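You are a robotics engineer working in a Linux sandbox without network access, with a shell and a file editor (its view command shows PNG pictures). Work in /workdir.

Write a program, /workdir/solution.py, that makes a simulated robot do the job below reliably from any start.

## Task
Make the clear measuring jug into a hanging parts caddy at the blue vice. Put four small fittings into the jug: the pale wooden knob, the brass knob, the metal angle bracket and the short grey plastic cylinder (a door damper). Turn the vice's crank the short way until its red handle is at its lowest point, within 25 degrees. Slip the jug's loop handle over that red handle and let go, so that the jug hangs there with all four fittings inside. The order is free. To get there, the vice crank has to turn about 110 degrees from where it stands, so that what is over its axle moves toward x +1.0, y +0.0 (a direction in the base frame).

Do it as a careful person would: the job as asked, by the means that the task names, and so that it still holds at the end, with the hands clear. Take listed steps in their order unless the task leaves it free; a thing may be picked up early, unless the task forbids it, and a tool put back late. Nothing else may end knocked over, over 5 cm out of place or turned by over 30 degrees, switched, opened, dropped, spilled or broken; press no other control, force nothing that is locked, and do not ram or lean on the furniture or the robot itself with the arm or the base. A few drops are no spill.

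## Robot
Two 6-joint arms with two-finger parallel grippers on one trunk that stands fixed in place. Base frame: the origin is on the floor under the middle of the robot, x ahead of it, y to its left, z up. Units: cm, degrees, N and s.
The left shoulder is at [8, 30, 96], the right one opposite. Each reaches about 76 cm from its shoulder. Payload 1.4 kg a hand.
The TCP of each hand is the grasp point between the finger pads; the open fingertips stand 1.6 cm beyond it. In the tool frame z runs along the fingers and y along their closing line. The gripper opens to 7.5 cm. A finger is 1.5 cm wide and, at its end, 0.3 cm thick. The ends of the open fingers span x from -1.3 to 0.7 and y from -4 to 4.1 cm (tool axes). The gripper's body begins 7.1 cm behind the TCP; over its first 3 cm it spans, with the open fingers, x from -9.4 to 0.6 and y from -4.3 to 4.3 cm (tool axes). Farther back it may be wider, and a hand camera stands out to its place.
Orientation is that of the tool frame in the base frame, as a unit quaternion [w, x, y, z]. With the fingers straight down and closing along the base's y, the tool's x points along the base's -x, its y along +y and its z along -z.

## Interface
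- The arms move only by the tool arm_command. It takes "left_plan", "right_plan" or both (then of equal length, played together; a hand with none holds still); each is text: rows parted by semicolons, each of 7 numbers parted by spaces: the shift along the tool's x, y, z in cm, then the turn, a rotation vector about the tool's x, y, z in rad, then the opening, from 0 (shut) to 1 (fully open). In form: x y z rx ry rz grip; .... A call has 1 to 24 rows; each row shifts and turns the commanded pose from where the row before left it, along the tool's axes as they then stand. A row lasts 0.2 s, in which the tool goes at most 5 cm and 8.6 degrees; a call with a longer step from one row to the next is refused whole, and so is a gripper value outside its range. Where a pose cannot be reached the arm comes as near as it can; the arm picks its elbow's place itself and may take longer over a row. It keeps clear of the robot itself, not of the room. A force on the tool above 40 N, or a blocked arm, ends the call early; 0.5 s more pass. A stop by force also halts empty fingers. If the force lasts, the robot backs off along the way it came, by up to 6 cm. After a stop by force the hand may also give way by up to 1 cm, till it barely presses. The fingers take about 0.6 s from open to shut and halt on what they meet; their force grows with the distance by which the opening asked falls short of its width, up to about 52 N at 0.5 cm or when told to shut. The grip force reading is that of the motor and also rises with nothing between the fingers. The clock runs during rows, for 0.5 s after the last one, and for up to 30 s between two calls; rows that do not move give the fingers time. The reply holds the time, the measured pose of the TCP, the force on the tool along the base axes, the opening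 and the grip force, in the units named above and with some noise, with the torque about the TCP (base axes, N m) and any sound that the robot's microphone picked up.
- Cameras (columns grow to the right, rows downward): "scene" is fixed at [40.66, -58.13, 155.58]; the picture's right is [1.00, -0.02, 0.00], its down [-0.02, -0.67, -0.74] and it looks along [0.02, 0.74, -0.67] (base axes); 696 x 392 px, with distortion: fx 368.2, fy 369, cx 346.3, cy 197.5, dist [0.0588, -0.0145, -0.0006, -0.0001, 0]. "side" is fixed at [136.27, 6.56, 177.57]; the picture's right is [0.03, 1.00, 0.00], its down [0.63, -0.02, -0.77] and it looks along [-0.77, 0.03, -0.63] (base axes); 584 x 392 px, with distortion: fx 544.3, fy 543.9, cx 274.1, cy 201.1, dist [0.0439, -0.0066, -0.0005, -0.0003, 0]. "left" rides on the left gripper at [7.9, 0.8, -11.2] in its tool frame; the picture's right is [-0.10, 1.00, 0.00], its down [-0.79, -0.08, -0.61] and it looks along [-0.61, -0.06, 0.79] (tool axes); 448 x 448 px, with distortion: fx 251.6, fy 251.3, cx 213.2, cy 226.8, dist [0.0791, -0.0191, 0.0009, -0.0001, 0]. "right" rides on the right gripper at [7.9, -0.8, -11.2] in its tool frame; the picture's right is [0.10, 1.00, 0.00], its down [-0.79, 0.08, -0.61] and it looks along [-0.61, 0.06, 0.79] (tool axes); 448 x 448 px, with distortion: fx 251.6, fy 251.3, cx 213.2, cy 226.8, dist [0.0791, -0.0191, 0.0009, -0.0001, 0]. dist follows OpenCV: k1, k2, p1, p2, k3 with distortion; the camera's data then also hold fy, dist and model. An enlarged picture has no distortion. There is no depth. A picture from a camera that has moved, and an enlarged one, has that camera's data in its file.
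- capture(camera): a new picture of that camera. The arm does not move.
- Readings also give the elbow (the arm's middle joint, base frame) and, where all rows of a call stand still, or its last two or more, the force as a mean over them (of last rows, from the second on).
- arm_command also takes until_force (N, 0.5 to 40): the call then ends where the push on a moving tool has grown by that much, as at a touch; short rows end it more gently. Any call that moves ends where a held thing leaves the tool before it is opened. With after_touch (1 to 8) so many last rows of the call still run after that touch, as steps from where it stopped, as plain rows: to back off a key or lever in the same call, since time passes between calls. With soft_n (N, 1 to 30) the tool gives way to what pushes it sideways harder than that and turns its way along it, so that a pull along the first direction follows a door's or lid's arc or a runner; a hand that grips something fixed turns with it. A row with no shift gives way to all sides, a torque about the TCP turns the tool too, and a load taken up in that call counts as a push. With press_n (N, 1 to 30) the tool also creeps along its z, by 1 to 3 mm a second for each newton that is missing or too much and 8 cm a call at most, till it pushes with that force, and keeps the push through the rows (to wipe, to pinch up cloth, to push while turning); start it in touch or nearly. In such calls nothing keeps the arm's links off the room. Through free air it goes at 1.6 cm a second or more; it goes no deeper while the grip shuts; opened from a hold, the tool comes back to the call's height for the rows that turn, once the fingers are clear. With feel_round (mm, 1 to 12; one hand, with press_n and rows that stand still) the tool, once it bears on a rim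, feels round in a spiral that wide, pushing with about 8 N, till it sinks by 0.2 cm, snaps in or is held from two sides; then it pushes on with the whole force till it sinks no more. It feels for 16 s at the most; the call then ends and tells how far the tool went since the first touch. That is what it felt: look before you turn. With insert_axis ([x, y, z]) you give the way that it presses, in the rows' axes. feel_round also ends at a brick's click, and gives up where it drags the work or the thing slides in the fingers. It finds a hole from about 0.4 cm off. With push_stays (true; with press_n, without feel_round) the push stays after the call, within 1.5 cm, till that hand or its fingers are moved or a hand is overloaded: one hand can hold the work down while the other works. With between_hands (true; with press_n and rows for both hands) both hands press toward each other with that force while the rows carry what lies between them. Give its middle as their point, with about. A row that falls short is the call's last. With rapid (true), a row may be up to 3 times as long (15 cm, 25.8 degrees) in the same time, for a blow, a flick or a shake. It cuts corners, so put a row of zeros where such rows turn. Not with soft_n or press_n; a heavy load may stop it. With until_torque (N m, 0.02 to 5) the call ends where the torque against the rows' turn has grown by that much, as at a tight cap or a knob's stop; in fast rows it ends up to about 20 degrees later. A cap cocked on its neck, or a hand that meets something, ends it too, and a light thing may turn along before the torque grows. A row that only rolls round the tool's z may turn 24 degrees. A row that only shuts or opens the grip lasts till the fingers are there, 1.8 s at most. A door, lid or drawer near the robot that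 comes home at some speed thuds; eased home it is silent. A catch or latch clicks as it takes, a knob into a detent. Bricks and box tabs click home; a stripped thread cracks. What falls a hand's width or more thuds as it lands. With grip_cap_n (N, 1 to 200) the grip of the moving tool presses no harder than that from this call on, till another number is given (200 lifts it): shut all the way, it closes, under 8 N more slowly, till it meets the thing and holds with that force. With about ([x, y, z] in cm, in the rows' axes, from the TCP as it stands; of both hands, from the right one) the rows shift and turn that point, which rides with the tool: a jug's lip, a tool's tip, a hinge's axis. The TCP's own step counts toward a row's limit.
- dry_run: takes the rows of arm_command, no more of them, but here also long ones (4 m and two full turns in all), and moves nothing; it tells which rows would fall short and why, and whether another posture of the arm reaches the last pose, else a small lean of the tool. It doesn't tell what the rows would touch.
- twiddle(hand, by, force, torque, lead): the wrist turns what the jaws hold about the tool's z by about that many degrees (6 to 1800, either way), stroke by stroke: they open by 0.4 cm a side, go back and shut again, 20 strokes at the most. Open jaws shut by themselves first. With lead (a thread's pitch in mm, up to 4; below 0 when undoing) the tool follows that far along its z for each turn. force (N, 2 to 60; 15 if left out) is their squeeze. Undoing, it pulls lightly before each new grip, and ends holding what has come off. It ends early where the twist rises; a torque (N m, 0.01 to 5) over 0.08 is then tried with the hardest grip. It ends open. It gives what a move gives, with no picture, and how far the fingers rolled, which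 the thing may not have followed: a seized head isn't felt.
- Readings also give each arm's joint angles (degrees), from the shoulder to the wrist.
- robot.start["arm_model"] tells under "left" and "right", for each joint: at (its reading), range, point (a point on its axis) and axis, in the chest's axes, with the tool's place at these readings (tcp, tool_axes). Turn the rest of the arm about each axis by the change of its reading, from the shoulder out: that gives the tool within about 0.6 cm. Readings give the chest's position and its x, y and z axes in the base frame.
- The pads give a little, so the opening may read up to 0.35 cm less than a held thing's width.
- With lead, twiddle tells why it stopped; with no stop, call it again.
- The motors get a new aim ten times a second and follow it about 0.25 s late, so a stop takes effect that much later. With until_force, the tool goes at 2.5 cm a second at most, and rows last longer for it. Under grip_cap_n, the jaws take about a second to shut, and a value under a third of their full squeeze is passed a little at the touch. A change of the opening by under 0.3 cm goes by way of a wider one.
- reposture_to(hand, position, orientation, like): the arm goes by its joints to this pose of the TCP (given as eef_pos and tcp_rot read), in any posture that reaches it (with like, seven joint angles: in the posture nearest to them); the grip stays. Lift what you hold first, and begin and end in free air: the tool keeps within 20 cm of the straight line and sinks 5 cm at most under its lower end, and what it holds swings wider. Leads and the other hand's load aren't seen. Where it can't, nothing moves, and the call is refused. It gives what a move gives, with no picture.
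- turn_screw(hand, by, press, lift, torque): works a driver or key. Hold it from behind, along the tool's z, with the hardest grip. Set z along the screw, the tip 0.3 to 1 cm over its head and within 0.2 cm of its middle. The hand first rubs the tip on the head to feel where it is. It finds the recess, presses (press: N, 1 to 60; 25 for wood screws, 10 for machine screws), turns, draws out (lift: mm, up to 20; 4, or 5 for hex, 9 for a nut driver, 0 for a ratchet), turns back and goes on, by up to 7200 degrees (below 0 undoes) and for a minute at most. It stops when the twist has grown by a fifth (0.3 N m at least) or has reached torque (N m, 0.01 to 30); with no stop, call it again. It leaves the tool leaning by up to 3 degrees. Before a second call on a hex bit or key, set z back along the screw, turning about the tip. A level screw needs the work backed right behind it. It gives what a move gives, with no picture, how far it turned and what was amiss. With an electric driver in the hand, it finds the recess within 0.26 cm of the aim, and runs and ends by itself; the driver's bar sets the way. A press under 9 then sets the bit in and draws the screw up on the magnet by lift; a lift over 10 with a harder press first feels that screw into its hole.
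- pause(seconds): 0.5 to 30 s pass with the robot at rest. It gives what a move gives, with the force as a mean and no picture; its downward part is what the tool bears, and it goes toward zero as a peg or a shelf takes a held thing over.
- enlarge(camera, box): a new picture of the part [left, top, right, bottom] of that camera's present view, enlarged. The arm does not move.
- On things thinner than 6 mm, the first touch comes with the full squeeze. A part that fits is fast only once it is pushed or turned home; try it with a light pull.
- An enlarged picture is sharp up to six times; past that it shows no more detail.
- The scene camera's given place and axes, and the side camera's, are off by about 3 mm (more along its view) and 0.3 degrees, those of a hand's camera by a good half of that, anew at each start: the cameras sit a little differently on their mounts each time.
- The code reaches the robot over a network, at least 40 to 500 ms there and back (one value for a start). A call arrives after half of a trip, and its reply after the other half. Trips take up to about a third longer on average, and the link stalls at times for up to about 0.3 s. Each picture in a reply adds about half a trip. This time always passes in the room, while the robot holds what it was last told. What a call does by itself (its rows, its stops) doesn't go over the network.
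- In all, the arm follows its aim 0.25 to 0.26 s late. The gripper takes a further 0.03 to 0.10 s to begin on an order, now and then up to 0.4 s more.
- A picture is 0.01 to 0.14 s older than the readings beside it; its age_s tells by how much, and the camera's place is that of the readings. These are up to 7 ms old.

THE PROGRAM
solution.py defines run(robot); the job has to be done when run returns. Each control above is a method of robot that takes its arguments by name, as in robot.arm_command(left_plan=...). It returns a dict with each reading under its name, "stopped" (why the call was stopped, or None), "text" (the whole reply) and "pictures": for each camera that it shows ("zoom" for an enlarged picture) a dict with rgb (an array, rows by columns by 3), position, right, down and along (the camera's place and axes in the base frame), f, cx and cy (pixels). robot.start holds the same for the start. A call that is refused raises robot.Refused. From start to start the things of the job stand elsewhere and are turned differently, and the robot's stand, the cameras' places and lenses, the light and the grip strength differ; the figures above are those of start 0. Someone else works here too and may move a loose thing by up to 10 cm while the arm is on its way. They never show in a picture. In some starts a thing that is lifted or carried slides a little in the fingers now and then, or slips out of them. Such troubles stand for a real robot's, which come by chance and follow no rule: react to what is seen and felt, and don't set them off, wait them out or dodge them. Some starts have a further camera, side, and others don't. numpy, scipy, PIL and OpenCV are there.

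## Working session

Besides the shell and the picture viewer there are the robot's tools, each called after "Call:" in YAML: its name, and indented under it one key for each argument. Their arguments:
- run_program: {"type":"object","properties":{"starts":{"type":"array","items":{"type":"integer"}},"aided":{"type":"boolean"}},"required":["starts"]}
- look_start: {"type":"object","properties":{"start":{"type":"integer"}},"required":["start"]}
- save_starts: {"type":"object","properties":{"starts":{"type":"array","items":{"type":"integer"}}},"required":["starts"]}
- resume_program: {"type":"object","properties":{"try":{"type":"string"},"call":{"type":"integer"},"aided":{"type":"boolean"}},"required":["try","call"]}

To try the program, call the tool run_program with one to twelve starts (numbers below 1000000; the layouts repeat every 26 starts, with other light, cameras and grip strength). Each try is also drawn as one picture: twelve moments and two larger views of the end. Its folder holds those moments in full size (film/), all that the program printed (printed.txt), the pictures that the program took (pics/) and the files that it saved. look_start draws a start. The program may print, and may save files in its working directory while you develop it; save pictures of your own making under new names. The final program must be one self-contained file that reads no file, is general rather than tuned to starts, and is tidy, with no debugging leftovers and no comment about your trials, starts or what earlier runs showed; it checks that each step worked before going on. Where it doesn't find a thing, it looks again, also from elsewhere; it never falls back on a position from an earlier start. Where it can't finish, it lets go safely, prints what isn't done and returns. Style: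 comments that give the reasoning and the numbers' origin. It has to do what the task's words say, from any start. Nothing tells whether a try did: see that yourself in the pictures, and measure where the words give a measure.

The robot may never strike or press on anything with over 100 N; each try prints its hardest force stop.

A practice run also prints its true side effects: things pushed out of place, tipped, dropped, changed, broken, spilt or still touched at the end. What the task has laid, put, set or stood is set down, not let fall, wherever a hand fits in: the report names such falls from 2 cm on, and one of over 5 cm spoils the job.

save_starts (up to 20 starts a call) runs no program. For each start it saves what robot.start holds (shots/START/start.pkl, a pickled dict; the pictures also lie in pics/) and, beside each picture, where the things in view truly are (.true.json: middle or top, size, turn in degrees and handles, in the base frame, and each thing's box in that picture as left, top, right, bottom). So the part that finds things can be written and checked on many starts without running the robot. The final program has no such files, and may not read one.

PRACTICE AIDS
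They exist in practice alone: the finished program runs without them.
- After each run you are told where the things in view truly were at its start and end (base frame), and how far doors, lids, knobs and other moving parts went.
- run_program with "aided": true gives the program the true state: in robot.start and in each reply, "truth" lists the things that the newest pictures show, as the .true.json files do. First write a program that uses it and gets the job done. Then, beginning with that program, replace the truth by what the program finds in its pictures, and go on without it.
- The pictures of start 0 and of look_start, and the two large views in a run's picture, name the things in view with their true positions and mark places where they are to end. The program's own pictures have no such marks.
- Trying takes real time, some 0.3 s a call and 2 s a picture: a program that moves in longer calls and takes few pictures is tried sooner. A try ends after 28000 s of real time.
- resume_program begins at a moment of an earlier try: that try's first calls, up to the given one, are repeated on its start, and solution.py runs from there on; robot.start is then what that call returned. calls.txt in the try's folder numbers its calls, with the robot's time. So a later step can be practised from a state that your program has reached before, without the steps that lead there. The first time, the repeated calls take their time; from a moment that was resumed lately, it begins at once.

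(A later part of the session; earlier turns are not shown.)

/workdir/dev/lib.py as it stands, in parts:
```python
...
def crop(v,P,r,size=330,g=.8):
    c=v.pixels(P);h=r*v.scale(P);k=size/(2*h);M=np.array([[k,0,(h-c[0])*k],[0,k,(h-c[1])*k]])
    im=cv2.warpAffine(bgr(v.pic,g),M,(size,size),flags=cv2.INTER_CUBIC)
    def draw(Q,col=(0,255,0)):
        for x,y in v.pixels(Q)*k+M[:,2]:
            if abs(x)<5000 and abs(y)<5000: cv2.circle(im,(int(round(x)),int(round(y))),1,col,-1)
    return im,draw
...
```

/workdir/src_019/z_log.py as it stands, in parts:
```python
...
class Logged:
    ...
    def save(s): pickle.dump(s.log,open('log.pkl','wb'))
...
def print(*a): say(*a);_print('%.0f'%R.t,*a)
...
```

Call:
run_program:
  starts: [100,101,102,103,104,105,106,107,108,109,110,111]
  aided: false

```text
start 100: the program ran to its end; ended at 400 s after 205 calls; force stops 0; side effects: none; picture: runs/021_start100/film.png
truly, at the start (base frame, cm): door knob middle [49.8, 9.2, 87.3], turned 65.0 degrees; measuring jug middle [60.3, 38.1, 93.2], turned -85.0 degrees; angle bracket middle [49.0, 14.7, 88.0], turned 90.0 degrees; door damper middle [52.0, 23.9, 86.7], turned -110.0 degrees; door knob middle [48.2, 31.8, 87.3], turned 54.0 degrees; vice crank middle [62.4, -5.1, 91.7], turned to 70.0 degrees (shut -900.0, open 1350.0); vice jaw middle [61.0, 3.9, 95.4], slid to 0.16 (shut -2.0, open 3.0)
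truly, at the end (base frame, cm): door knob middle [62.0, -7.5, 70.5], turned -90.0 degrees; measuring jug middle [60.5, -6.7, 77.4], turned -4.0 degrees; angle bracket middle [62.8, -4.5, 72.5], turned -180.0 degrees; door damper middle [63.3, -5.6, 71.7], turned -53.0 degrees; door knob middle [62.8, -9.9, 72.2], turned 31.0 degrees; vice crank middle [61.0, -5.1, 89.7], turned to 178.2 degrees (shut -900.0, open 1350.0)
truly, parts that move: vice crank turns from -900 (shut) to 1350 (open) degrees: 70 at the start, 70 to 178.6 on the way, 178.2 at the end; vice jaw slides from -20 (shut) to 30 (open) mm: 1.6 at the start, 1.6 to 4 on the way, 4 at the end; handle drawer slides from 0 (shut) to 400 (open) mm: 0 at the start, 0 to 0 on the way, 0 at the end; borer switch slides from 0 (shut) to 14 (open) mm: 0 at the start, 0 to 0 on the way, 0 at the end
Trouble: the bracket is not where it was
Done.

start 101: the program ran to its end; ended at 438 s after 206 calls; force stops 0; side effects: none; picture: runs/021_start101/film.png
truly, at the start (base frame, cm): door knob middle [50.4, 6.6, 87.3], turned 165.0 degrees; measuring jug middle [54.9, 40.8, 93.2], turned 149.0 degrees; angle bracket middle [48.3, 15.4, 88.0], turned 73.0 degrees; door damper middle [48.9, 20.7, 86.7], turned -180.0 degrees; door knob middle [48.5, 25.5, 87.3], turned 90.0 degrees; vice crank middle [62.4, -5.1, 91.7], turned to 70.0 degrees (shut -900.0, open 1350.0); vice jaw middle [61.0, 3.9, 95.4], slid to 0.16 (shut -2.0, open 3.0); bar handle middle [70.2, 13.4, 69.5], turned 3.0 degrees
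truly, at the end (base frame, cm): door knob middle [61.9, -6.9, 70.5], turned -25.0 degrees; measuring jug middle [60.9, -7.1, 77.4], turned -1.0 degrees; angle bracket middle [61.2, -5.2, 73.3], turned 148.0 degrees; door damper middle [64.5, -4.8, 72.0], turned 3.0 degrees; door knob middle [63.0, -8.9, 71.0], turned 143.0 degrees; vice crank middle [61.1, -5.1, 89.7], turned to 174.7 degrees (shut -900.0, open 1350.0)
truly, parts that move: vice crank turns from -900 (shut) to 1350 (open) degrees: 70 at the start, 70 to 175.1 on the way, 174.7 at the end; vice jaw slides from -20 (shut) to 30 (open) mm: 1.6 at the start, 1.6 to 3.9 on the way, 3.9 at the end; handle drawer slides from 0 (shut) to 400 (open) mm: 0 at the start, 0 to 0 on the way, 0 at the end; borer switch slides from 0 (shut) to 14 (open) mm: 0 at the start, 0 to 0 on the way, 0 at the end
Done.

start 102: the program ran to its end; ended at 384 s after 202 calls; force stops 0; side effects: none; picture: runs/021_start102/film.png
truly, at the start (base frame, cm): door knob middle [43.4, 1.3, 87.3], turned 153.0 degrees; measuring jug middle [60.7, 29.9, 93.2], turned 57.0 degrees; angle bracket middle [46.2, 9.0, 88.0], turned -110.0 degrees; door damper middle [45.0, 14.8, 86.7], turned -174.0 degrees; door knob middle [45.7, 31.4, 87.3], turned -157.0 degrees; vice crank middle [57.4, -10.1, 91.7], turned to 70.0 degrees (shut -900.0, open 1350.0); vice jaw middle [56.0, -1.1, 95.4], slid to 0.16 (shut -2.0, open 3.0)
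truly, at the end (base frame, cm): door knob middle [58.3, -8.5, 71.6], turned -132.0 degrees; measuring jug middle [55.8, -11.7, 77.4], turned -1.0 degrees; angle bracket middle [58.8, -14.0, 73.3], turned -179.0 degrees; door damper middle [58.9, -10.9, 71.7], turned 144.0 degrees; door knob middle [57.2, -12.9, 70.2], turned 53.0 degrees; vice crank middle [56.1, -10.1, 89.7], turned to 174.6 degrees (shut -900.0, open 1350.0)
truly, parts that move: vice crank turns from -900 (shut) to 1350 (open) degrees: 70 at the start, 70 to 174.9 on the way, 174.6 at the end; vice jaw slides from -20 (shut) to 30 (open) mm: 1.6 at the start, 1.6 to 3.9 on the way, 3.9 at the end; handle drawer slides from 0 (shut) to 400 (open) mm: 0 at the start, 0 to 0 on the way, 0 at the end; borer switch slides from 0 (shut) to 14 (open) mm: 0 at the start, 0 to 0 on the way, 0 at the end
Done.

start 103: the program ran to its end; ended at 395 s after 199 calls; force stops 0; side effects: none; picture: runs/021_start103/film.png
truly, at the start (base frame, cm): door knob middle [50.1, 7.0, 87.3], turned 17.0 degrees; measuring jug middle [66.5, 29.1, 93.2], turned -10.0 degrees; angle bracket middle [49.0, 15.3, 88.0], turned 90.0 degrees; door damper middle [47.3, 20.4, 86.7], turned -168.0 degrees; door knob middle [48.5, 25.3, 87.3], turned 90.0 degrees; vice crank middle [62.4, -5.1, 91.7], turned to 70.0 degrees (shut -900.0, open 1350.0); vice jaw middle [61.0, 3.9, 95.4], slid to 0.16 (shut -2.0, open 3.0)
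truly, at the end (base frame, cm): door knob middle [64.0, -9.8, 73.3], turned 100.0 degrees; measuring jug middle [60.5, -6.6, 77.4], turned -8.0 degrees; angle bracket middle [64.2, -6.2, 74.1], turned 174.0 degrees; door damper middle [63.3, -7.2, 71.5], turned -103.0 degrees; door knob middle [61.9, -6.1, 70.5], turned 130.0 degrees; vice crank middle [61.2, -5.1, 89.7], turned to 173.8 degrees (shut -900.0, open 1350.0)
truly, parts that move: vice crank turns from -900 (shut) to 1350 (open) degrees: 70 at the start, 70 to 174.3 on the way, 173.8 at the end; vice jaw slides from -20 (shut) to 30 (open) mm: 1.6 at the start, 1.6 to 3.9 on the way, 3.9 at the end; handle drawer slides from 0 (shut) to 400 (open) mm: 0 at the start, 0 to 0 on the way, 0 at the end; borer switch slides from 0 (shut) to 14 (open) mm: 0 at the start, 0 to 0 on the way, 0 at the end
Done.

start 104: the program ran to its end; ended at 347 s after 178 calls; force stops 0; side effects: none; picture: runs/021_start104/film.png
truly, at the start (base frame, cm): door knob middle [43.5, 0.8, 87.3], turned -16.0 degrees; measuring jug middle [55.4, 37.0, 93.2], turned -50.0 degrees; angle bracket middle [45.1, 9.2, 88.0], turned -166.0 degrees; door damper middle [43.9, 14.6, 86.7], turned -180.0 degrees; door knob middle [42.7, 18.6, 87.3], turned 93.0 degrees; vice crank middle [57.4, -10.1, 91.7], turned to 70.0 degrees (shut -900.0, open 1350.0); vice jaw middle [56.0, -1.1, 95.4], slid to 0.16 (shut -2.0, open 3.0)
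truly, at the end (base frame, cm): door knob middle [59.0, -14.9, 73.2], turned 138.0 degrees; measuring jug middle [55.5, -11.8, 77.4], turned -8.0 degrees; angle bracket middle [57.4, -9.5, 72.3], turned 64.0 degrees; door damper middle [58.6, -13.5, 71.9], turned -122.0 degrees; door knob middle [56.5, -12.2, 70.5], turned 163.0 degrees; vice crank middle [56.0, -10.1, 89.7], turned to 178.9 degrees (shut -900.0, open 1350.0)
truly, parts that move: vice crank turns from -900 (shut) to 1350 (open) degrees: 70 at the start, 70 to 179.6 on the way, 178.9 at the end; vice jaw slides from -20 (shut) to 30 (open) mm: 1.6 at the start, 1.6 to 4 on the way, 4 at the end; handle drawer slides from 0 (shut) to 400 (open) mm: 0 at the start, 0 to 0 on the way, 0 at the end; borer switch slides from 0 (shut) to 14 (open) mm: 0 at the start, 0 to 0 on the way, 0 at the end
Done.

start 105: the program ran to its end; ended at 422 s after 201 calls; force stops 0; side effects: none; picture: runs/021_start105/film.png
truly, at the start (base frame, cm): door knob middle [50.5, 6.3, 87.3], turned -99.0 degrees; measuring jug middle [59.7, 48.4, 93.2], turned 75.0 degrees; angle bracket middle [49.8, 15.4, 88.0], turned 122.0 degrees; door damper middle [48.9, 19.9, 86.7], turned -180.0 degrees; door knob middle [61.4, 27.0, 87.3], turned -66.0 degrees; vice crank middle [62.4, -5.1, 91.7], turned to 70.0 degrees (shut -900.0, open 1350.0); vice jaw middle [61.0, 3.9, 95.4], slid to 0.16 (shut -2.0, open 3.0)
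truly, at the end (base frame, cm): door knob middle [62.7, -9.0, 71.0], turned 143.0 degrees; measuring jug middle [60.7, -6.9, 77.4], turned -2.0 degrees; angle bracket middle [62.7, -6.7, 73.7], turned 84.0 degrees; door damper middle [65.3, -8.1, 73.4], turned 84.0 degrees; door knob middle [62.3, -6.8, 70.5], turned 70.0 degrees; vice crank middle [61.1, -5.1, 89.7], turned to 176.2 degrees (shut -900.0, open 1350.0)
truly, parts that move: vice crank turns from -900 (shut) to 1350 (open) degrees: 70 at the start, 70 to 177 on the way, 176.2 at the end; vice jaw slides from -20 (shut) to 30 (open) mm: 1.6 at the start, 1.6 to 3.9 on the way, 3.9 at the end; handle drawer slides from 0 (shut) to 400 (open) mm: 0 at the start, 0 to 0 on the way, 0 at the end; borer switch slides from 0 (shut) to 14 (open) mm: 0 at the start, 0 to 0 on the way, 0 at the end; edging drawer slides from 0 (shut) to 400 (open) mm: 0 at the start, 0 to 0 on the way, 0 at the end
Trouble: the second knob is not where it was
Done.

start 106: the program ran to its end; ended at 372 s after 186 calls; force stops 0; side effects: none; picture: runs/021_start106/film.png
truly, at the start (base frame, cm): door knob middle [47.8, 7.0, 87.3], turned 4.0 degrees; measuring jug middle [60.1, 40.2, 93.2], turned 26.0 degrees; angle bracket middle [47.9, 14.6, 88.0], turned -43.0 degrees; door damper middle [48.3, 24.7, 86.7], turned -118.0 degrees; door knob middle [56.1, 25.8, 87.3], turned 170.0 degrees; vice crank middle [62.4, -5.1, 91.7], turned to 70.0 degrees (shut -900.0, open 1350.0); vice jaw middle [61.0, 3.9, 95.4], slid to 0.16 (shut -2.0, open 3.0)
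truly, at the end (base frame, cm): door knob middle [63.1, -4.1, 72.1], turned -175.0 degrees; measuring jug middle [60.3, -6.9, 77.4], turned -1.0 degrees; angle bracket middle [60.3, -4.4, 71.0], turned 142.0 degrees; door damper middle [64.1, -6.2, 72.2], turned -159.0 degrees; door knob middle [62.4, -9.4, 70.9], turned 29.0 degrees; vice crank middle [61.0, -5.1, 89.7], turned to 181.2 degrees (shut -900.0, open 1350.0)
truly, parts that move: vice crank turns from -900 (shut) to 1350 (open) degrees: 70 at the start, 70 to 181.4 on the way, 181.2 at the end; vice jaw slides from -20 (shut) to 30 (open) mm: 1.6 at the start, 1.6 to 4 on the way, 4 at the end; handle drawer slides from 0 (shut) to 400 (open) mm: 0 at the start, 0 to 0 on the way, 0 at the end; borer switch slides from 0 (shut) to 14 (open) mm: 0 at the start, 0 to 0 on the way, 0 at the end; edging drawer slides from 0 (shut) to 400 (open) mm: 0 at the start, 0 to 0 on the way, 0 at the end
Done.

start 107: the program ran to its end; ended at 391 s after 213 calls; force stops 0; side effects: none; picture: runs/021_start107/film.png
truly, at the start (base frame, cm): door knob middle [46.0, 3.5, 87.3], turned 73.0 degrees; measuring jug middle [57.3, 27.8, 93.2], turned -115.0 degrees; angle bracket middle [42.9, 9.6, 88.0], turned -29.0 degrees; door damper middle [43.9, 15.3, 86.7], turned -180.0 degrees; door knob middle [43.5, 20.1, 87.3], turned 90.0 degrees; vice crank middle [57.4, -10.1, 91.7], turned to 70.0 degrees (shut -900.0, open 1350.0); vice jaw middle [56.0, -1.1, 95.4], slid to 0.16 (shut -2.0, open 3.0)
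truly, at the end (base frame, cm): door knob middle [56.5, -10.4, 71.6], turned -117.0 degrees; measuring jug middle [56.2, -11.7, 77.4], turned -9.0 degrees; angle bracket middle [56.3, -10.5, 72.1], turned 66.0 degrees; door damper middle [59.1, -12.1, 71.3], turned -31.0 degrees; door knob middle [57.9, -13.7, 70.7], turned 71.0 degrees; vice crank middle [56.2, -10.1, 89.7], turned to 172.7 degrees (shut -900.0, open 1350.0)
truly, parts that move: vice crank turns from -900 (shut) to 1350 (open) degrees: 70 at the start, 70 to 174.1 on the way, 172.7 at the end; vice jaw slides from -20 (shut) to 30 (open) mm: 1.6 at the start, 1.6 to 3.9 on the way, 3.8 at the end; handle drawer slides from 0 (shut) to 400 (open) mm: 0 at the start, 0 to 0 on the way, 0 at the end; borer switch slides from 0 (shut) to 14 (open) mm: 0 at the start, 0 to 0 on the way, 0 at the end
Done.

start 108: the program ran to its end; ended at 323 s after 166 calls; force stops 0; side effects: none; picture: runs/021_start108/film.png
truly, at the start (base frame, cm): door knob middle [41.8, 39.7, 87.3], turned -34.0 degrees; measuring jug middle [44.8, 71.2, 93.2], turned 22.0 degrees; angle bracket middle [39.0, 55.5, 88.0], turned -4.0 degrees; door damper middle [38.4, 47.4, 86.7], turned -112.0 degrees; door knob middle [48.5, 58.3, 87.3], turned 76.0 degrees; vice crank middle [52.4, 24.9, 91.7], turned to 70.0 degrees (shut -900.0, open 1350.0); vice jaw middle [51.0, 33.9, 95.4], slid to 0.16 (shut -2.0, open 3.0)
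truly, at the end (base frame, cm): door knob middle [51.8, 26.6, 71.9], turned -12.0 degrees; measuring jug middle [50.2, 23.3, 77.4], turned 7.0 degrees; angle bracket middle [52.5, 25.4, 73.2], turned 78.0 degrees; door damper middle [52.0, 23.0, 70.2], turned 111.0 degrees; door knob middle [53.7, 21.3, 72.4], turned -21.0 degrees; vice crank middle [51.1, 24.9, 89.7], turned to 178.0 degrees (shut -900.0, open 1350.0); vice jaw middle [51.0, 34.1, 95.4], slid to 0.4 (shut -2.0, open 3.0)
truly, parts that move: vice crank turns from -900 (shut) to 1350 (open) degrees: 70 at the start, 70 to 178 on the way, 178 at the end; vice jaw slides from -20 (shut) to 30 (open) mm: 1.6 at the start, 1.6 to 4 on the way, 4 at the end; handle drawer slides from 0 (shut) to 400 (open) mm: 0 at the start, 0 to 0 on the way, 0 at the end; borer switch slides from 0 (shut) to 14 (open) mm: 0 at the start, 0 to 0 on the way, 0 at the end; edging drawer slides from 0 (shut) to 400 (open) mm: 0 at the start, 0 to 0 on the way, 0 at the end
Done.

start 109: the program ran to its end; ended at 367 s after 191 calls; force stops 0; side effects: none; picture: runs/021_start109/film.png
truly, at the start (base frame, cm): door knob middle [49.6, 6.0, 87.3], turned 90.0 degrees; measuring jug middle [65.3, 33.5, 93.2], turned 15.0 degrees; angle bracket middle [51.3, 12.1, 88.0], turned 73.0 degrees; door damper middle [50.0, 16.7, 86.7], turned -180.0 degrees; door knob middle [49.6, 21.5, 87.3], turned 90.0 degrees; vice crank middle [62.4, -5.1, 91.7], turned to 70.0 degrees (shut -900.0, open 1350.0); vice jaw middle [61.0, 3.9, 95.4], slid to 0.16 (shut -2.0, open 3.0); bar handle middle [70.3, 22.0, 69.5], turned 33.0 degrees
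truly, at the end (base frame, cm): door knob middle [63.9, -9.9, 73.0], turned -33.0 degrees; measuring jug middle [60.3, -7.1, 77.4], turned 0.0 degrees; angle bracket middle [63.9, -5.9, 71.4], turned -49.0 degrees; door damper middle [60.9, -7.5, 71.9], turned 149.0 degrees; door knob middle [61.7, -6.1, 70.5], turned 108.0 degrees; vice crank middle [61.0, -5.1, 89.7], turned to 178.5 degrees (shut -900.0, open 1350.0)
truly, parts that move: vice crank turns from -900 (shut) to 1350 (open) degrees: 70 at the start, 70 to 178.8 on the way, 178.5 at the end; vice jaw slides from -20 (shut) to 30 (open) mm: 1.6 at the start, 1.6 to 4 on the way, 4 at the end; handle drawer slides from 0 (shut) to 400 (open) mm: 0 at the start, 0 to 0 on the way, 0 at the end; borer switch slides from 0 (shut) to 14 (open) mm: 0 at the start, 0 to 0 on the way, 0 at the end
Trouble: the damper is not where it was
Done.

start 110: the program ran to its end; ended at 427 s after 231 calls; force stops 0; side effects: none; picture: runs/021_start110/film.png
truly, at the start (base frame, cm): door knob middle [41.5, 35.9, 87.3], turned 57.0 degrees; measuring jug middle [52.9, 65.9, 93.2], turned -139.0 degrees; angle bracket middle [39.0, 46.4, 88.0], turned 90.0 degrees; door damper middle [40.1, 51.9, 86.7], turned 178.0 degrees; door knob middle [38.5, 56.4, 87.3], turned 90.0 degrees; vice crank middle [52.4, 24.9, 91.7], turned to 70.0 degrees (shut -900.0, open 1350.0); vice jaw middle [51.0, 33.9, 95.4], slid to 0.16 (shut -2.0, open 3.0)
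truly, at the end (base frame, cm): door knob middle [51.0, 22.5, 70.2], turned -104.0 degrees; measuring jug middle [50.0, 23.4, 77.4], turned -2.0 degrees; angle bracket middle [51.6, 22.9, 71.3], turned -137.0 degrees; door damper middle [53.2, 26.4, 72.2], turned 5.0 degrees; door knob middle [53.0, 20.6, 72.3], turned -140.0 degrees; vice crank middle [51.0, 24.9, 89.7], turned to 180.2 degrees (shut -900.0, open 1350.0); vice jaw middle [51.0, 34.1, 95.4], slid to 0.4 (shut -2.0, open 3.0)
truly, parts that move: vice crank turns from -900 (shut) to 1350 (open) degrees: 70 at the start, 70 to 181.6 on the way, 180.2 at the end; vice jaw slides from -20 (shut) to 30 (open) mm: 1.6 at the start, 1.6 to 4 on the way, 4 at the end; handle drawer slides from 0 (shut) to 400 (open) mm: 0 at the start, 0 to 0 on the way, 0 at the end; borer switch slides from 0 (shut) to 14 (open) mm: 0 at the start, 0 to 0 on the way, 0 at the end
Done.

start 111: the program ran to its end; ended at 386 s after 198 calls; force stops 0; side effects: none; picture: runs/021_start111/film.png
truly, at the start (base frame, cm): door knob middle [44.9, 1.0, 87.3], turned 90.0 degrees; measuring jug middle [52.4, 31.7, 93.2], turned -123.0 degrees; angle bracket middle [43.6, 6.7, 88.0], turned -133.0 degrees; door damper middle [45.3, 11.7, 86.7], turned -180.0 degrees; door knob middle [45.6, 17.8, 87.3], turned 7.0 degrees; vice crank middle [57.4, -10.1, 91.7], turned to 70.0 degrees (shut -900.0, open 1350.0); vice jaw middle [56.0, -1.1, 95.4], slid to 0.16 (shut -2.0, open 3.0)
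truly, at the end (base frame, cm): door knob middle [57.5, -9.7, 71.3], turned 11.0 degrees; measuring jug middle [55.3, -11.8, 77.4], turned -6.0 degrees; angle bracket middle [57.2, -14.0, 71.9], turned -47.0 degrees; door damper middle [58.5, -14.7, 72.2], turned -174.0 degrees; door knob middle [59.1, -11.1, 73.1], turned -169.0 degrees; vice crank middle [56.1, -10.1, 89.7], turned to 175.5 degrees (shut -900.0, open 1350.0)
truly, parts that move: vice crank turns from -900 (shut) to 1350 (open) degrees: 70 at the start, 70 to 175.9 on the way, 175.5 at the end; vice jaw slides from -20 (shut) to 30 (open) mm: 1.6 at the start, 1.6 to 3.9 on the way, 3.9 at the end; handle drawer slides from 0 (shut) to 400 (open) mm: 0 at the start, 0 to 0 on the way, 0 at the end; borer switch slides from 0 (shut) to 14 (open) mm: 0 at the start, 0 to 0 on the way, 0 at the end
Done.
```

```bash
cd /workdir && ls runs/021_start100 runs/021_start100/film && python3 - <<'E'
from PIL import Image
import glob
ims=[Image.open(f).convert('RGB') for f in sorted(glob.glob('runs/021_start1*/film.png'))]
print([i.size for i in ims])
W=Image.new('RGB',(3*640,4*400))
for k,i in enumerate(ims): W.paste(i.crop((0,i.size[1]-400,640,i.size[1])),(k%3*640,k//3*400))
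W.save('/tmp/ends021.png')
E
```

```text
runs/021_start100:
calls.txt
film
film.png
pics
printed.txt
solution.py

runs/021_start100/film:
00_0s.png
01_30s.png
02_48s.png
03_72s.png
04_95s.png
05_116s.png
06_149s.png
07_178s.png
08_223s.png
09_277s.png
10_326s.png
11_400s.png
[(1280, 1000), (1280, 1000), (1280, 1000), (1280, 1000), (1280, 1000), (1280, 1000), (1280, 1000), (1280, 1000), (1280, 1000), (1280, 1000), (1280, 1000), (1280, 1000)]
```

View /tmp/ends021.png

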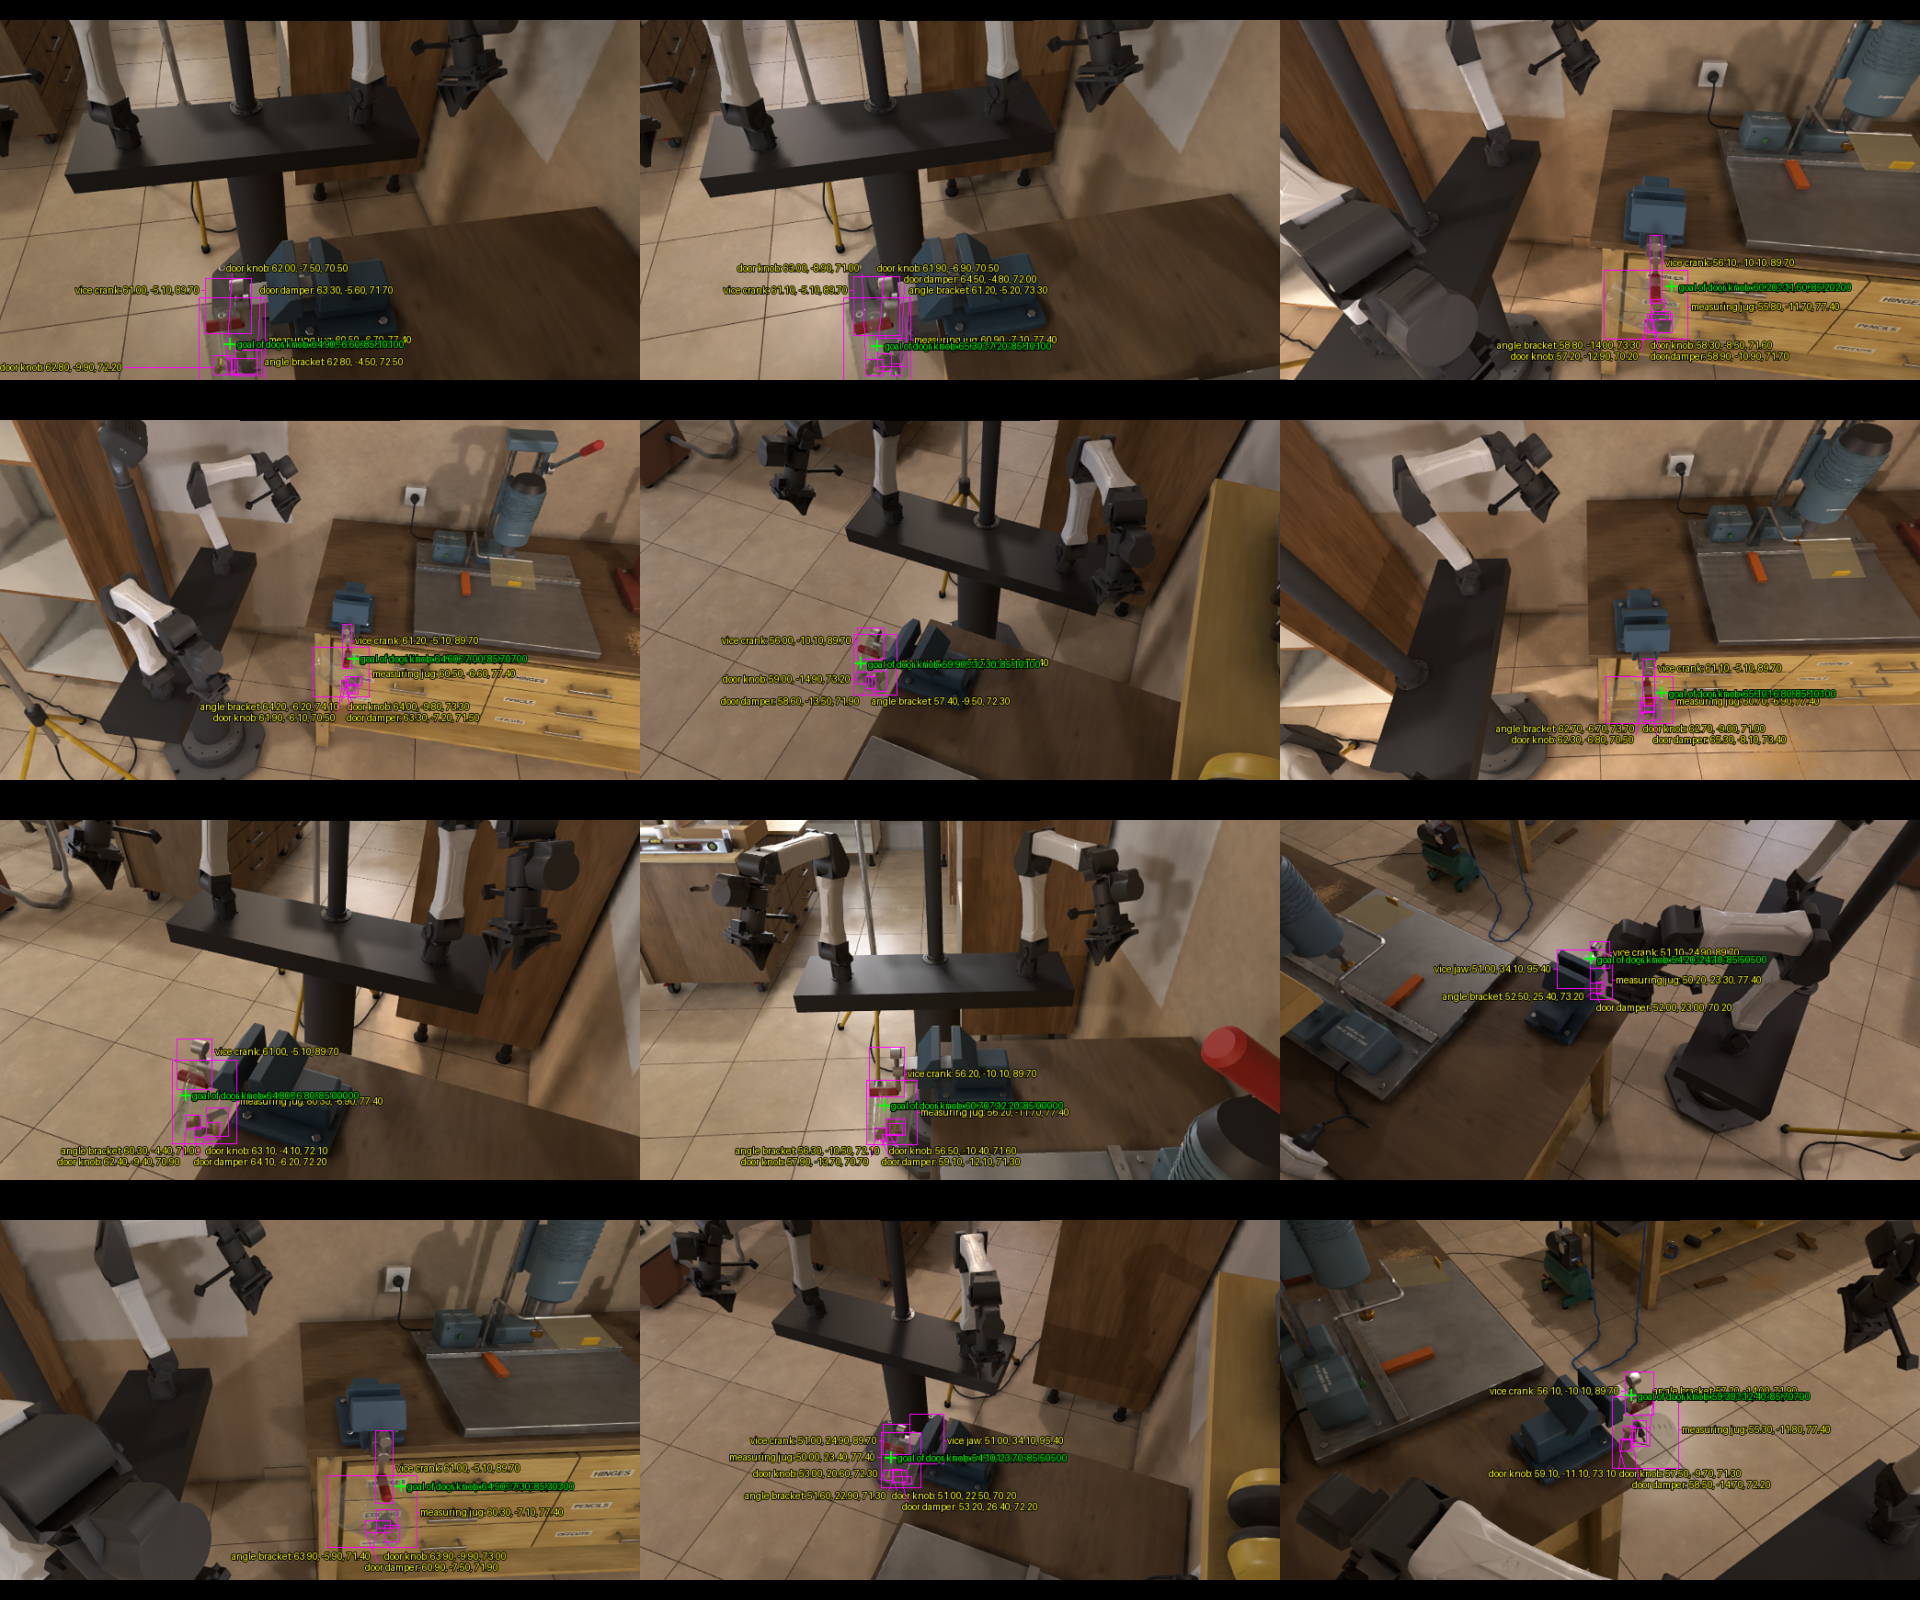

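Call:
run_program:
  starts: [112,113,114,115,116,117,118,119,120,121,122,123]
  aided: false

```text
start 112: the program ran to its end; ended at 415 s after 195 calls; force stops 0; side effects: none; picture: runs/022_start112/film.png
truly, at the start (base frame, cm): door knob middle [48.1, -14.3, 87.3], turned -165.0 degrees; measuring jug middle [56.0, 25.9, 93.2], turned -71.0 degrees; angle bracket middle [48.0, -3.5, 88.0], turned -74.0 degrees; door damper middle [48.9, 1.0, 86.7], turned -180.0 degrees; door knob middle [48.5, 5.8, 87.3], turned 90.0 degrees; vice crank middle [62.4, -25.1, 91.7], turned to 70.0 degrees (shut -900.0, open 1350.0); vice jaw middle [61.0, -16.1, 95.4], slid to 0.16 (shut -2.0, open 3.0)
truly, at the end (base frame, cm): door knob middle [64.7, -30.9, 73.1], turned 93.0 degrees; measuring jug middle [61.1, -27.3, 77.4], turned 1.0 degrees; angle bracket middle [62.1, -29.6, 70.4], turned -97.0 degrees; door damper middle [62.9, -27.1, 71.9], turned -18.0 degrees; door knob middle [63.0, -25.4, 71.0], turned -173.0 degrees; vice crank middle [61.2, -25.1, 89.7], turned to 171.7 degrees (shut -900.0, open 1350.0); vice jaw middle [61.0, -15.9, 95.4], slid to 0.38 (shut -2.0, open 3.0)
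truly, parts that move: vice crank turns from -900 (shut) to 1350 (open) degrees: 70 at the start, 70 to 172 on the way, 171.7 at the end; vice jaw slides from -20 (shut) to 30 (open) mm: 1.6 at the start, 1.6 to 3.8 on the way, 3.8 at the end; handle drawer slides from 0 (shut) to 400 (open) mm: 0 at the start, 0 to 0 on the way, 0 at the end; borer switch slides from 0 (shut) to 14 (open) mm: 0 at the start, 0 to 0 on the way, 0 at the end
Done.

start 113: the program ran to its end; ended at 368 s after 190 calls; force stops 0; side effects: none; picture: runs/022_start113/film.png
truly, at the start (base frame, cm): door knob middle [41.9, 1.9, 87.3], turned 139.0 degrees; measuring jug middle [49.7, 39.9, 93.2], turned -59.0 degrees; angle bracket middle [45.7, 11.2, 88.0], turned 160.0 degrees; door damper middle [43.9, 15.7, 86.7], turned -180.0 degrees; door knob middle [48.9, 21.8, 87.3], turned 66.0 degrees; vice crank middle [57.4, -10.1, 91.7], turned to 70.0 degrees (shut -900.0, open 1350.0); vice jaw middle [56.0, -1.1, 95.4], slid to 0.16 (shut -2.0, open 3.0); bar handle middle [65.3, 17.0, 69.5], turned 33.0 degrees
truly, at the end (base frame, cm): door knob middle [55.4, -12.5, 71.0], turned -21.0 degrees; measuring jug middle [55.4, -11.8, 77.4], turned -10.0 degrees; angle bracket middle [57.6, -10.6, 72.5], turned 175.0 degrees; door damper middle [57.1, -12.5, 70.2], turned -86.0 degrees; door knob middle [58.5, -14.8, 72.9], turned -151.0 degrees; vice crank middle [56.1, -10.1, 89.7], turned to 176.1 degrees (shut -900.0, open 1350.0)
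truly, parts that move: vice crank turns from -900 (shut) to 1350 (open) degrees: 70 at the start, 70 to 176.2 on the way, 176.1 at the end; vice jaw slides from -20 (shut) to 30 (open) mm: 1.6 at the start, 1.6 to 3.9 on the way, 3.9 at the end; handle drawer slides from 0 (shut) to 400 (open) mm: 0 at the start, 0 to 0 on the way, 0 at the end; borer switch slides from 0 (shut) to 14 (open) mm: 0 at the start, 0 to 0 on the way, 0 at the end
Done.

start 114: the program ran to its end; ended at 392 s after 212 calls; force stops 0; side effects: none; picture: runs/022_start114/film.png
truly, at the start (base frame, cm): door knob middle [46.8, 11.9, 87.3], turned 74.0 degrees; measuring jug middle [58.6, 39.7, 93.2], turned -73.0 degrees; angle bracket middle [50.3, 17.8, 88.0], turned 40.0 degrees; door damper middle [48.9, 22.5, 86.7], turned -180.0 degrees; door knob middle [58.2, 25.9, 87.3], turned -57.0 degrees; vice crank middle [62.4, -5.1, 91.7], turned to 70.0 degrees (shut -900.0, open 1350.0); vice jaw middle [61.0, 3.9, 95.4], slid to 0.16 (shut -2.0, open 3.0)
truly, at the end (base frame, cm): door knob middle [63.4, -3.5, 72.9], turned 128.0 degrees; measuring jug middle [60.8, -6.9, 77.4], turned 1.0 degrees; angle bracket middle [63.5, -9.0, 72.6], turned 126.0 degrees; door damper middle [63.2, -8.7, 70.9], turned -54.0 degrees; door knob middle [62.6, -5.0, 70.9], turned 56.0 degrees; vice crank middle [61.2, -5.1, 89.7], turned to 173.6 degrees (shut -900.0, open 1350.0)
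truly, parts that move: vice crank turns from -900 (shut) to 1350 (open) degrees: 70 at the start, 70 to 173.6 on the way, 173.6 at the end; vice jaw slides from -20 (shut) to 30 (open) mm: 1.6 at the start, 1.6 to 3.9 on the way, 3.9 at the end; handle drawer slides from 0 (shut) to 400 (open) mm: 0 at the start, 0 to 0 on the way, 0 at the end; borer switch slides from 0 (shut) to 14 (open) mm: 0 at the start, 0 to 0 on the way, 0 at the end; radio volume knob turns from 0 (shut) to 270 (open) degrees: 0 at the start, 0 to 0 on the way, 0 at the end; radio tuning knob turns from 0 (shut) to 270 (open) degrees: 0 at the start, 0 to 0 on the way, 0 at the end; edging drawer slides from 0 (shut) to 400 (open) mm: 0 at the start, 0 to 0 on the way, 0 at the end
Done.

start 115: the program ran to its end; ended at 451 s after 218 calls; force stops 0; side effects: none; picture: runs/022_start115/film.png
truly, at the start (base frame, cm): door knob middle [51.1, -4.5, 87.3], turned 167.0 degrees; measuring jug middle [59.5, 28.2, 93.2], turned 162.0 degrees; angle bracket middle [49.0, 5.5, 88.0], turned 90.0 degrees; door damper middle [54.8, 15.7, 86.7], turned -174.0 degrees; door knob middle [48.1, 10.5, 87.3], turned -178.0 degrees; vice crank middle [62.4, -15.1, 91.7], turned to 70.0 degrees (shut -900.0, open 1350.0); vice jaw middle [61.0, -6.1, 95.4], slid to 0.16 (shut -2.0, open 3.0); bar handle middle [70.3, 12.0, 69.5], turned 33.0 degrees
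truly, at the end (base frame, cm): door knob middle [61.6, -20.0, 71.3], turned -152.0 degrees; measuring jug middle [60.2, -17.2, 77.4], turned -7.0 degrees; angle bracket middle [61.1, -17.4, 71.3], turned 169.0 degrees; door damper middle [61.8, -16.5, 70.5], turned 63.0 degrees; door knob middle [64.2, -15.1, 73.1], turned 82.0 degrees; vice crank middle [61.1, -15.1, 89.7], turned to 177.6 degrees (shut -900.0, open 1350.0)
truly, parts that move: vice crank turns from -900 (shut) to 1350 (open) degrees: 70 at the start, 70 to 177.9 on the way, 177.6 at the end; vice jaw slides from -20 (shut) to 30 (open) mm: 1.6 at the start, 1.6 to 4 on the way, 3.9 at the end; handle drawer slides from 0 (shut) to 400 (open) mm: 0 at the start, 0 to 0 on the way, 0 at the end; borer switch slides from 0 (shut) to 14 (open) mm: 0 at the start, 0 to 0 on the way, 0 at the end; edging drawer slides from 0 (shut) to 400 (open) mm: 0 at the start, 0 to 0 on the way, 0 at the end
Done.

start 116: the program ran to its end; ended at 373 s after 197 calls; force stops 0; side effects: none; picture: runs/022_start116/film.png
truly, at the start (base frame, cm): door knob middle [50.2, 7.5, 87.3], turned -64.0 degrees; measuring jug middle [60.8, 34.7, 93.2], turned -64.0 degrees; angle bracket middle [48.2, 16.2, 88.0], turned -48.0 degrees; door damper middle [48.9, 21.3, 86.7], turned -180.0 degrees; door knob middle [47.7, 26.9, 87.3], turned -42.0 degrees; vice crank middle [62.4, -5.1, 91.7], turned to 70.0 degrees (shut -900.0, open 1350.0); vice jaw middle [61.0, 3.9, 95.4], slid to 0.16 (shut -2.0, open 3.0)
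truly, at the end (base frame, cm): door knob middle [63.0, -5.1, 70.8], turned 73.0 degrees; measuring jug middle [61.1, -6.7, 77.4], turned -3.0 degrees; angle bracket middle [62.3, -7.4, 71.6], turned 40.0 degrees; door damper middle [62.0, -3.8, 72.3], turned 16.0 degrees; door knob middle [63.4, -8.4, 71.2], turned 89.0 degrees; vice crank middle [61.2, -5.1, 89.7], turned to 173.3 degrees (shut -900.0, open 1350.0)
truly, parts that move: vice crank turns from -900 (shut) to 1350 (open) degrees: 70 at the start, 70 to 173.6 on the way, 173.3 at the end; vice jaw slides from -20 (shut) to 30 (open) mm: 1.6 at the start, 1.6 to 3.9 on the way, 3.9 at the end; handle drawer slides from 0 (shut) to 400 (open) mm: 0 at the start, 0 to 0 on the way, 0 at the end; borer switch slides from 0 (shut) to 14 (open) mm: 0 at the start, 0 to 0 on the way, 0 at the end
Done.

start 117: the program ran to its end; ended at 434 s after 207 calls; force stops 0; side effects: none; picture: runs/022_start117/film.png
truly, at the start (base frame, cm): door knob middle [36.2, 45.9, 87.3], turned 17.0 degrees; measuring jug middle [36.9, 80.2, 93.2], turned 107.0 degrees; angle bracket middle [34.8, 57.1, 88.0], turned 169.0 degrees; door damper middle [43.3, 65.9, 86.7], turned -166.0 degrees; door knob middle [33.5, 66.5, 87.3], turned 90.0 degrees; vice crank middle [47.4, 34.9, 91.7], turned to 70.0 degrees (shut -900.0, open 1350.0); vice jaw middle [46.0, 43.9, 95.4], slid to 0.16 (shut -2.0, open 3.0)
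truly, at the end (base frame, cm): door knob middle [49.0, 35.2, 73.6], turned 36.0 degrees; measuring jug middle [45.0, 33.4, 77.4], turned 6.0 degrees; angle bracket middle [46.2, 33.8, 71.9], turned 95.0 degrees; door damper middle [47.3, 35.1, 72.0], turned 108.0 degrees; door knob middle [48.4, 31.4, 72.0], turned -180.0 degrees; vice crank middle [46.0, 34.9, 89.7], turned to 181.7 degrees (shut -900.0, open 1350.0); vice jaw middle [46.0, 44.1, 95.4], slid to 0.4 (shut -2.0, open 3.0)
truly, parts that move: vice crank turns from -900 (shut) to 1350 (open) degrees: 70 at the start, 70 to 182.8 on the way, 181.7 at the end; vice jaw slides from -20 (shut) to 30 (open) mm: 1.6 at the start, 1.6 to 4.1 on the way, 4 at the end; handle drawer slides from 0 (shut) to 400 (open) mm: 0 at the start, 0 to 0 on the way, 0 at the end; borer switch slides from 0 (shut) to 14 (open) mm: 0 at the start, 0 to 0 on the way, 0 at the end; edging drawer slides from 0 (shut) to 400 (open) mm: 0 at the start, 0 to 0 on the way, 0 at the end
Done.

start 118: the program ran to its end; ended at 367 s after 188 calls; force stops 0; side effects: none; picture: runs/022_start118/film.png
truly, at the start (base frame, cm): door knob middle [50.6, 8.1, 87.3], turned 1.0 degrees; measuring jug middle [61.1, 38.2, 93.2], turned -4.0 degrees; angle bracket middle [49.5, 14.0, 88.0], turned -97.0 degrees; door damper middle [48.9, 19.7, 86.7], turned -180.0 degrees; door knob middle [48.5, 23.6, 87.3], turned -172.0 degrees; vice crank middle [62.4, -5.1, 91.7], turned to 70.0 degrees (shut -900.0, open 1350.0); vice jaw middle [61.0, 3.9, 95.4], slid to 0.16 (shut -2.0, open 3.0); bar handle middle [70.3, 22.0, 69.5], turned 33.0 degrees
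truly, at the end (base frame, cm): door knob middle [64.5, -6.7, 73.3], turned 76.0 degrees; measuring jug middle [60.6, -7.0, 77.4], turned 0.0 degrees; angle bracket middle [62.4, -10.1, 71.2], turned -86.0 degrees; door damper middle [59.9, -7.5, 70.7], turned -1.0 degrees; door knob middle [62.6, -5.3, 70.9], turned -90.0 degrees; vice crank middle [61.1, -5.1, 89.7], turned to 177.2 degrees (shut -900.0, open 1350.0)
truly, parts that move: vice crank turns from -900 (shut) to 1350 (open) degrees: 70 at the start, 70 to 177.5 on the way, 177.2 at the end; vice jaw slides from -20 (shut) to 30 (open) mm: 1.6 at the start, 1.6 to 3.9 on the way, 3.9 at the end; handle drawer slides from 0 (shut) to 400 (open) mm: 0 at the start, 0 to 0 on the way, 0 at the end; borer switch slides from 0 (shut) to 14 (open) mm: 0 at the start, 0 to 0 on the way, 0 at the end
Done.

start 119: the program ran to its end; ended at 352 s after 180 calls; force stops 0; side effects: none; picture: runs/022_start119/film.png
truly, at the start (base frame, cm): door knob middle [48.5, 0.1, 87.3], turned 14.0 degrees; measuring jug middle [55.1, 35.9, 93.2], turned 59.0 degrees; angle bracket middle [47.9, 8.1, 88.0], turned 131.0 degrees; door damper middle [55.6, 15.1, 86.7], turned 3.0 degrees; door knob middle [53.3, 19.8, 87.3], turned 130.0 degrees; vice crank middle [62.4, -15.1, 91.7], turned to 70.0 degrees (shut -900.0, open 1350.0); vice jaw middle [61.0, -6.1, 95.4], slid to 0.16 (shut -2.0, open 3.0)
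truly, at the end (base frame, cm): door knob middle [62.2, -15.7, 70.4], turned 90.0 degrees; measuring jug middle [60.7, -17.0, 77.4], turned -8.0 degrees; angle bracket middle [63.5, -15.0, 72.7], turned -167.0 degrees; door damper middle [64.2, -16.3, 72.2], turned -96.0 degrees; door knob middle [62.0, -18.2, 70.5], turned 100.0 degrees; vice crank middle [61.1, -15.1, 89.7], turned to 175.0 degrees (shut -900.0, open 1350.0)
truly, parts that move: vice crank turns from -900 (shut) to 1350 (open) degrees: 70 at the start, 70 to 175 on the way, 175 at the end; vice jaw slides from -20 (shut) to 30 (open) mm: 1.6 at the start, 1.6 to 3.9 on the way, 3.9 at the end; handle drawer slides from 0 (shut) to 400 (open) mm: 0 at the start, 0 to 0 on the way, 0 at the end; borer switch slides from 0 (shut) to 14 (open) mm: 0 at the start, 0 to 0 on the way, 0 at the end; edging drawer slides from 0 (shut) to 400 (open) mm: 0 at the start, 0 to 0 on the way, 0 at the end
Done.

start 120: the program ran to its end; ended at 420 s after 231 calls; force stops 0; side effects: none; picture: runs/022_start120/film.png
truly, at the start (base frame, cm): door knob middle [51.4, 9.3, 87.3], turned 119.0 degrees; measuring jug middle [75.3, 25.5, 93.2], turned -56.0 degrees; angle bracket middle [55.6, 14.3, 88.0], turned -73.0 degrees; door damper middle [58.5, 17.6, 86.7], turned 135.0 degrees; door knob middle [61.6, 21.3, 87.3], turned 45.0 degrees; vice crank middle [51.1, -8.8, 91.7], turned to 70.0 degrees (shut -900.0, open 1350.0); vice jaw middle [56.5, -1.5, 95.4], slid to 0.16 (shut -2.0, open 3.0); bar handle middle [73.8, 16.2, 69.5], turned -134.0 degrees
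truly, at the end (base frame, cm): door knob middle [48.2, -12.6, 72.0], turned -167.0 degrees; measuring jug middle [48.4, -8.4, 77.4], turned -46.0 degrees; angle bracket middle [50.8, -8.5, 71.9], turned -91.0 degrees; door damper middle [51.1, -9.5, 71.5], turned 153.0 degrees; door knob middle [48.6, -10.8, 70.8], turned 80.0 degrees; vice crank middle [50.1, -7.8, 89.7], turned to 182.6 degrees (shut -900.0, open 1350.0)
truly, parts that move: vice crank turns from -900 (shut) to 1350 (open) degrees: 70 at the start, 70 to 183.1 on the way, 182.6 at the end; vice jaw slides from -20 (shut) to 30 (open) mm: 1.6 at the start, 1.6 to 4.1 on the way, 4.1 at the end; handle drawer slides from 0 (shut) to 400 (open) mm: 0 at the start, 0 to 0 on the way, 0 at the end; borer switch slides from 0 (shut) to 14 (open) mm: 0 at the start, 0 to 0 on the way, 0 at the end
Trouble: the fingers do not hold the jug
Done.

start 121: the program ran to its end; ended at 345 s after 184 calls; force stops 0; side effects: none; picture: runs/022_start121/film.png
truly, at the start (base frame, cm): door knob middle [50.2, 8.6, 87.3], turned 112.0 degrees; measuring jug middle [66.7, 36.9, 93.2], turned -3.0 degrees; angle bracket middle [49.0, 14.0, 88.0], turned 90.0 degrees; door damper middle [48.9, 19.2, 86.7], turned -180.0 degrees; door knob middle [48.5, 24.0, 87.3], turned 90.0 degrees; vice crank middle [62.4, -5.1, 91.7], turned to 70.0 degrees (shut -900.0, open 1350.0); vice jaw middle [61.0, 3.9, 95.4], slid to 0.16 (shut -2.0, open 3.0); bar handle middle [70.3, 22.0, 69.5], turned 33.0 degrees
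truly, at the end (base frame, cm): door knob middle [62.2, -10.0, 71.4], turned -10.0 degrees; measuring jug middle [60.3, -7.3, 77.4], turned 0.0 degrees; angle bracket middle [63.6, -6.6, 73.9], turned -124.0 degrees; door damper middle [63.9, -8.8, 72.7], turned -72.0 degrees; door knob middle [61.3, -6.8, 70.4], turned 82.0 degrees; vice crank middle [61.1, -5.1, 89.7], turned to 174.7 degrees (shut -900.0, open 1350.0)
truly, parts that move: vice crank turns from -900 (shut) to 1350 (open) degrees: 70 at the start, 70 to 174.7 on the way, 174.7 at the end; vice jaw slides from -20 (shut) to 30 (open) mm: 1.6 at the start, 1.6 to 3.9 on the way, 3.9 at the end; handle drawer slides from 0 (shut) to 400 (open) mm: 0 at the start, 0 to 0 on the way, 0 at the end; borer switch slides from 0 (shut) to 14 (open) mm: 0 at the start, 0 to 0 on the way, 0 at the end
Done.

start 122: the program ran to its end; ended at 408 s after 197 calls; force stops 0; side effects: none; picture: runs/022_start122/film.png
truly, at the start (base frame, cm): door knob middle [46.5, 0.9, 87.3], turned 84.0 degrees; measuring jug middle [47.6, 42.4, 93.2], turned 157.0 degrees; angle bracket middle [50.5, 22.4, 88.0], turned -72.0 degrees; door damper middle [42.3, 16.2, 86.7], turned -159.0 degrees; door knob middle [43.5, 21.0, 87.3], turned 90.0 degrees; vice crank middle [57.4, -10.1, 91.7], turned to 70.0 degrees (shut -900.0, open 1350.0); vice jaw middle [56.0, -1.1, 95.4], slid to 0.16 (shut -2.0, open 3.0)
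truly, at the end (base frame, cm): door knob middle [57.6, -14.4, 70.9], turned -2.0 degrees; measuring jug middle [56.3, -12.3, 77.4], turned 2.0 degrees; angle bracket middle [57.7, -14.7, 70.7], turned 172.0 degrees; door damper middle [59.2, -12.1, 71.3], turned -8.0 degrees; door knob middle [58.8, -10.1, 71.5], turned -134.0 degrees; vice crank middle [56.2, -10.1, 89.7], turned to 171.0 degrees (shut -900.0, open 1350.0)
truly, parts that move: vice crank turns from -900 (shut) to 1350 (open) degrees: 70 at the start, 70 to 171.5 on the way, 171 at the end; vice jaw slides from -20 (shut) to 30 (open) mm: 1.6 at the start, 1.6 to 3.8 on the way, 3.8 at the end; handle drawer slides from 0 (shut) to 400 (open) mm: 0 at the start, 0 to 0 on the way, 0 at the end; borer switch slides from 0 (shut) to 14 (open) mm: 0 at the start, 0 to 0 on the way, 0 at the end
Done.

start 123: the program ran to its end; ended at 336 s after 191 calls; force stops 0; side effects: none; picture: runs/022_start123/film.png
truly, at the start (base frame, cm): door knob middle [51.0, 6.2, 87.3], turned -52.0 degrees; measuring jug middle [65.1, 28.6, 93.2], turned -9.0 degrees; angle bracket middle [49.0, 14.5, 88.0], turned 90.0 degrees; door damper middle [48.9, 19.7, 86.7], turned -180.0 degrees; door knob middle [48.5, 24.5, 87.3], turned 90.0 degrees; vice crank middle [62.4, -5.1, 91.7], turned to 70.0 degrees (shut -900.0, open 1350.0); vice jaw middle [61.0, 3.9, 95.4], slid to 0.16 (shut -2.0, open 3.0)
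truly, at the end (base frame, cm): door knob middle [65.2, -7.6, 74.2], turned -41.0 degrees; measuring jug middle [60.5, -6.9, 77.4], turned -2.0 degrees; angle bracket middle [64.9, -7.8, 74.3], turned 76.0 degrees; door damper middle [63.4, -8.0, 71.5], turned -104.0 degrees; door knob middle [61.6, -6.1, 70.2], turned -58.0 degrees; vice crank middle [61.1, -5.1, 89.7], turned to 174.9 degrees (shut -900.0, open 1350.0)
truly, parts that move: vice crank turns from -900 (shut) to 1350 (open) degrees: 70 at the start, 70 to 175.1 on the way, 174.9 at the end; vice jaw slides from -20 (shut) to 30 (open) mm: 1.6 at the start, 1.6 to 3.9 on the way, 3.9 at the end; handle drawer slides from 0 (shut) to 400 (open) mm: 0 at the start, 0 to 0 on the way, 0 at the end; borer switch slides from 0 (shut) to 14 (open) mm: 0 at the start, 0 to 0 on the way, 0 at the end
Done.
```

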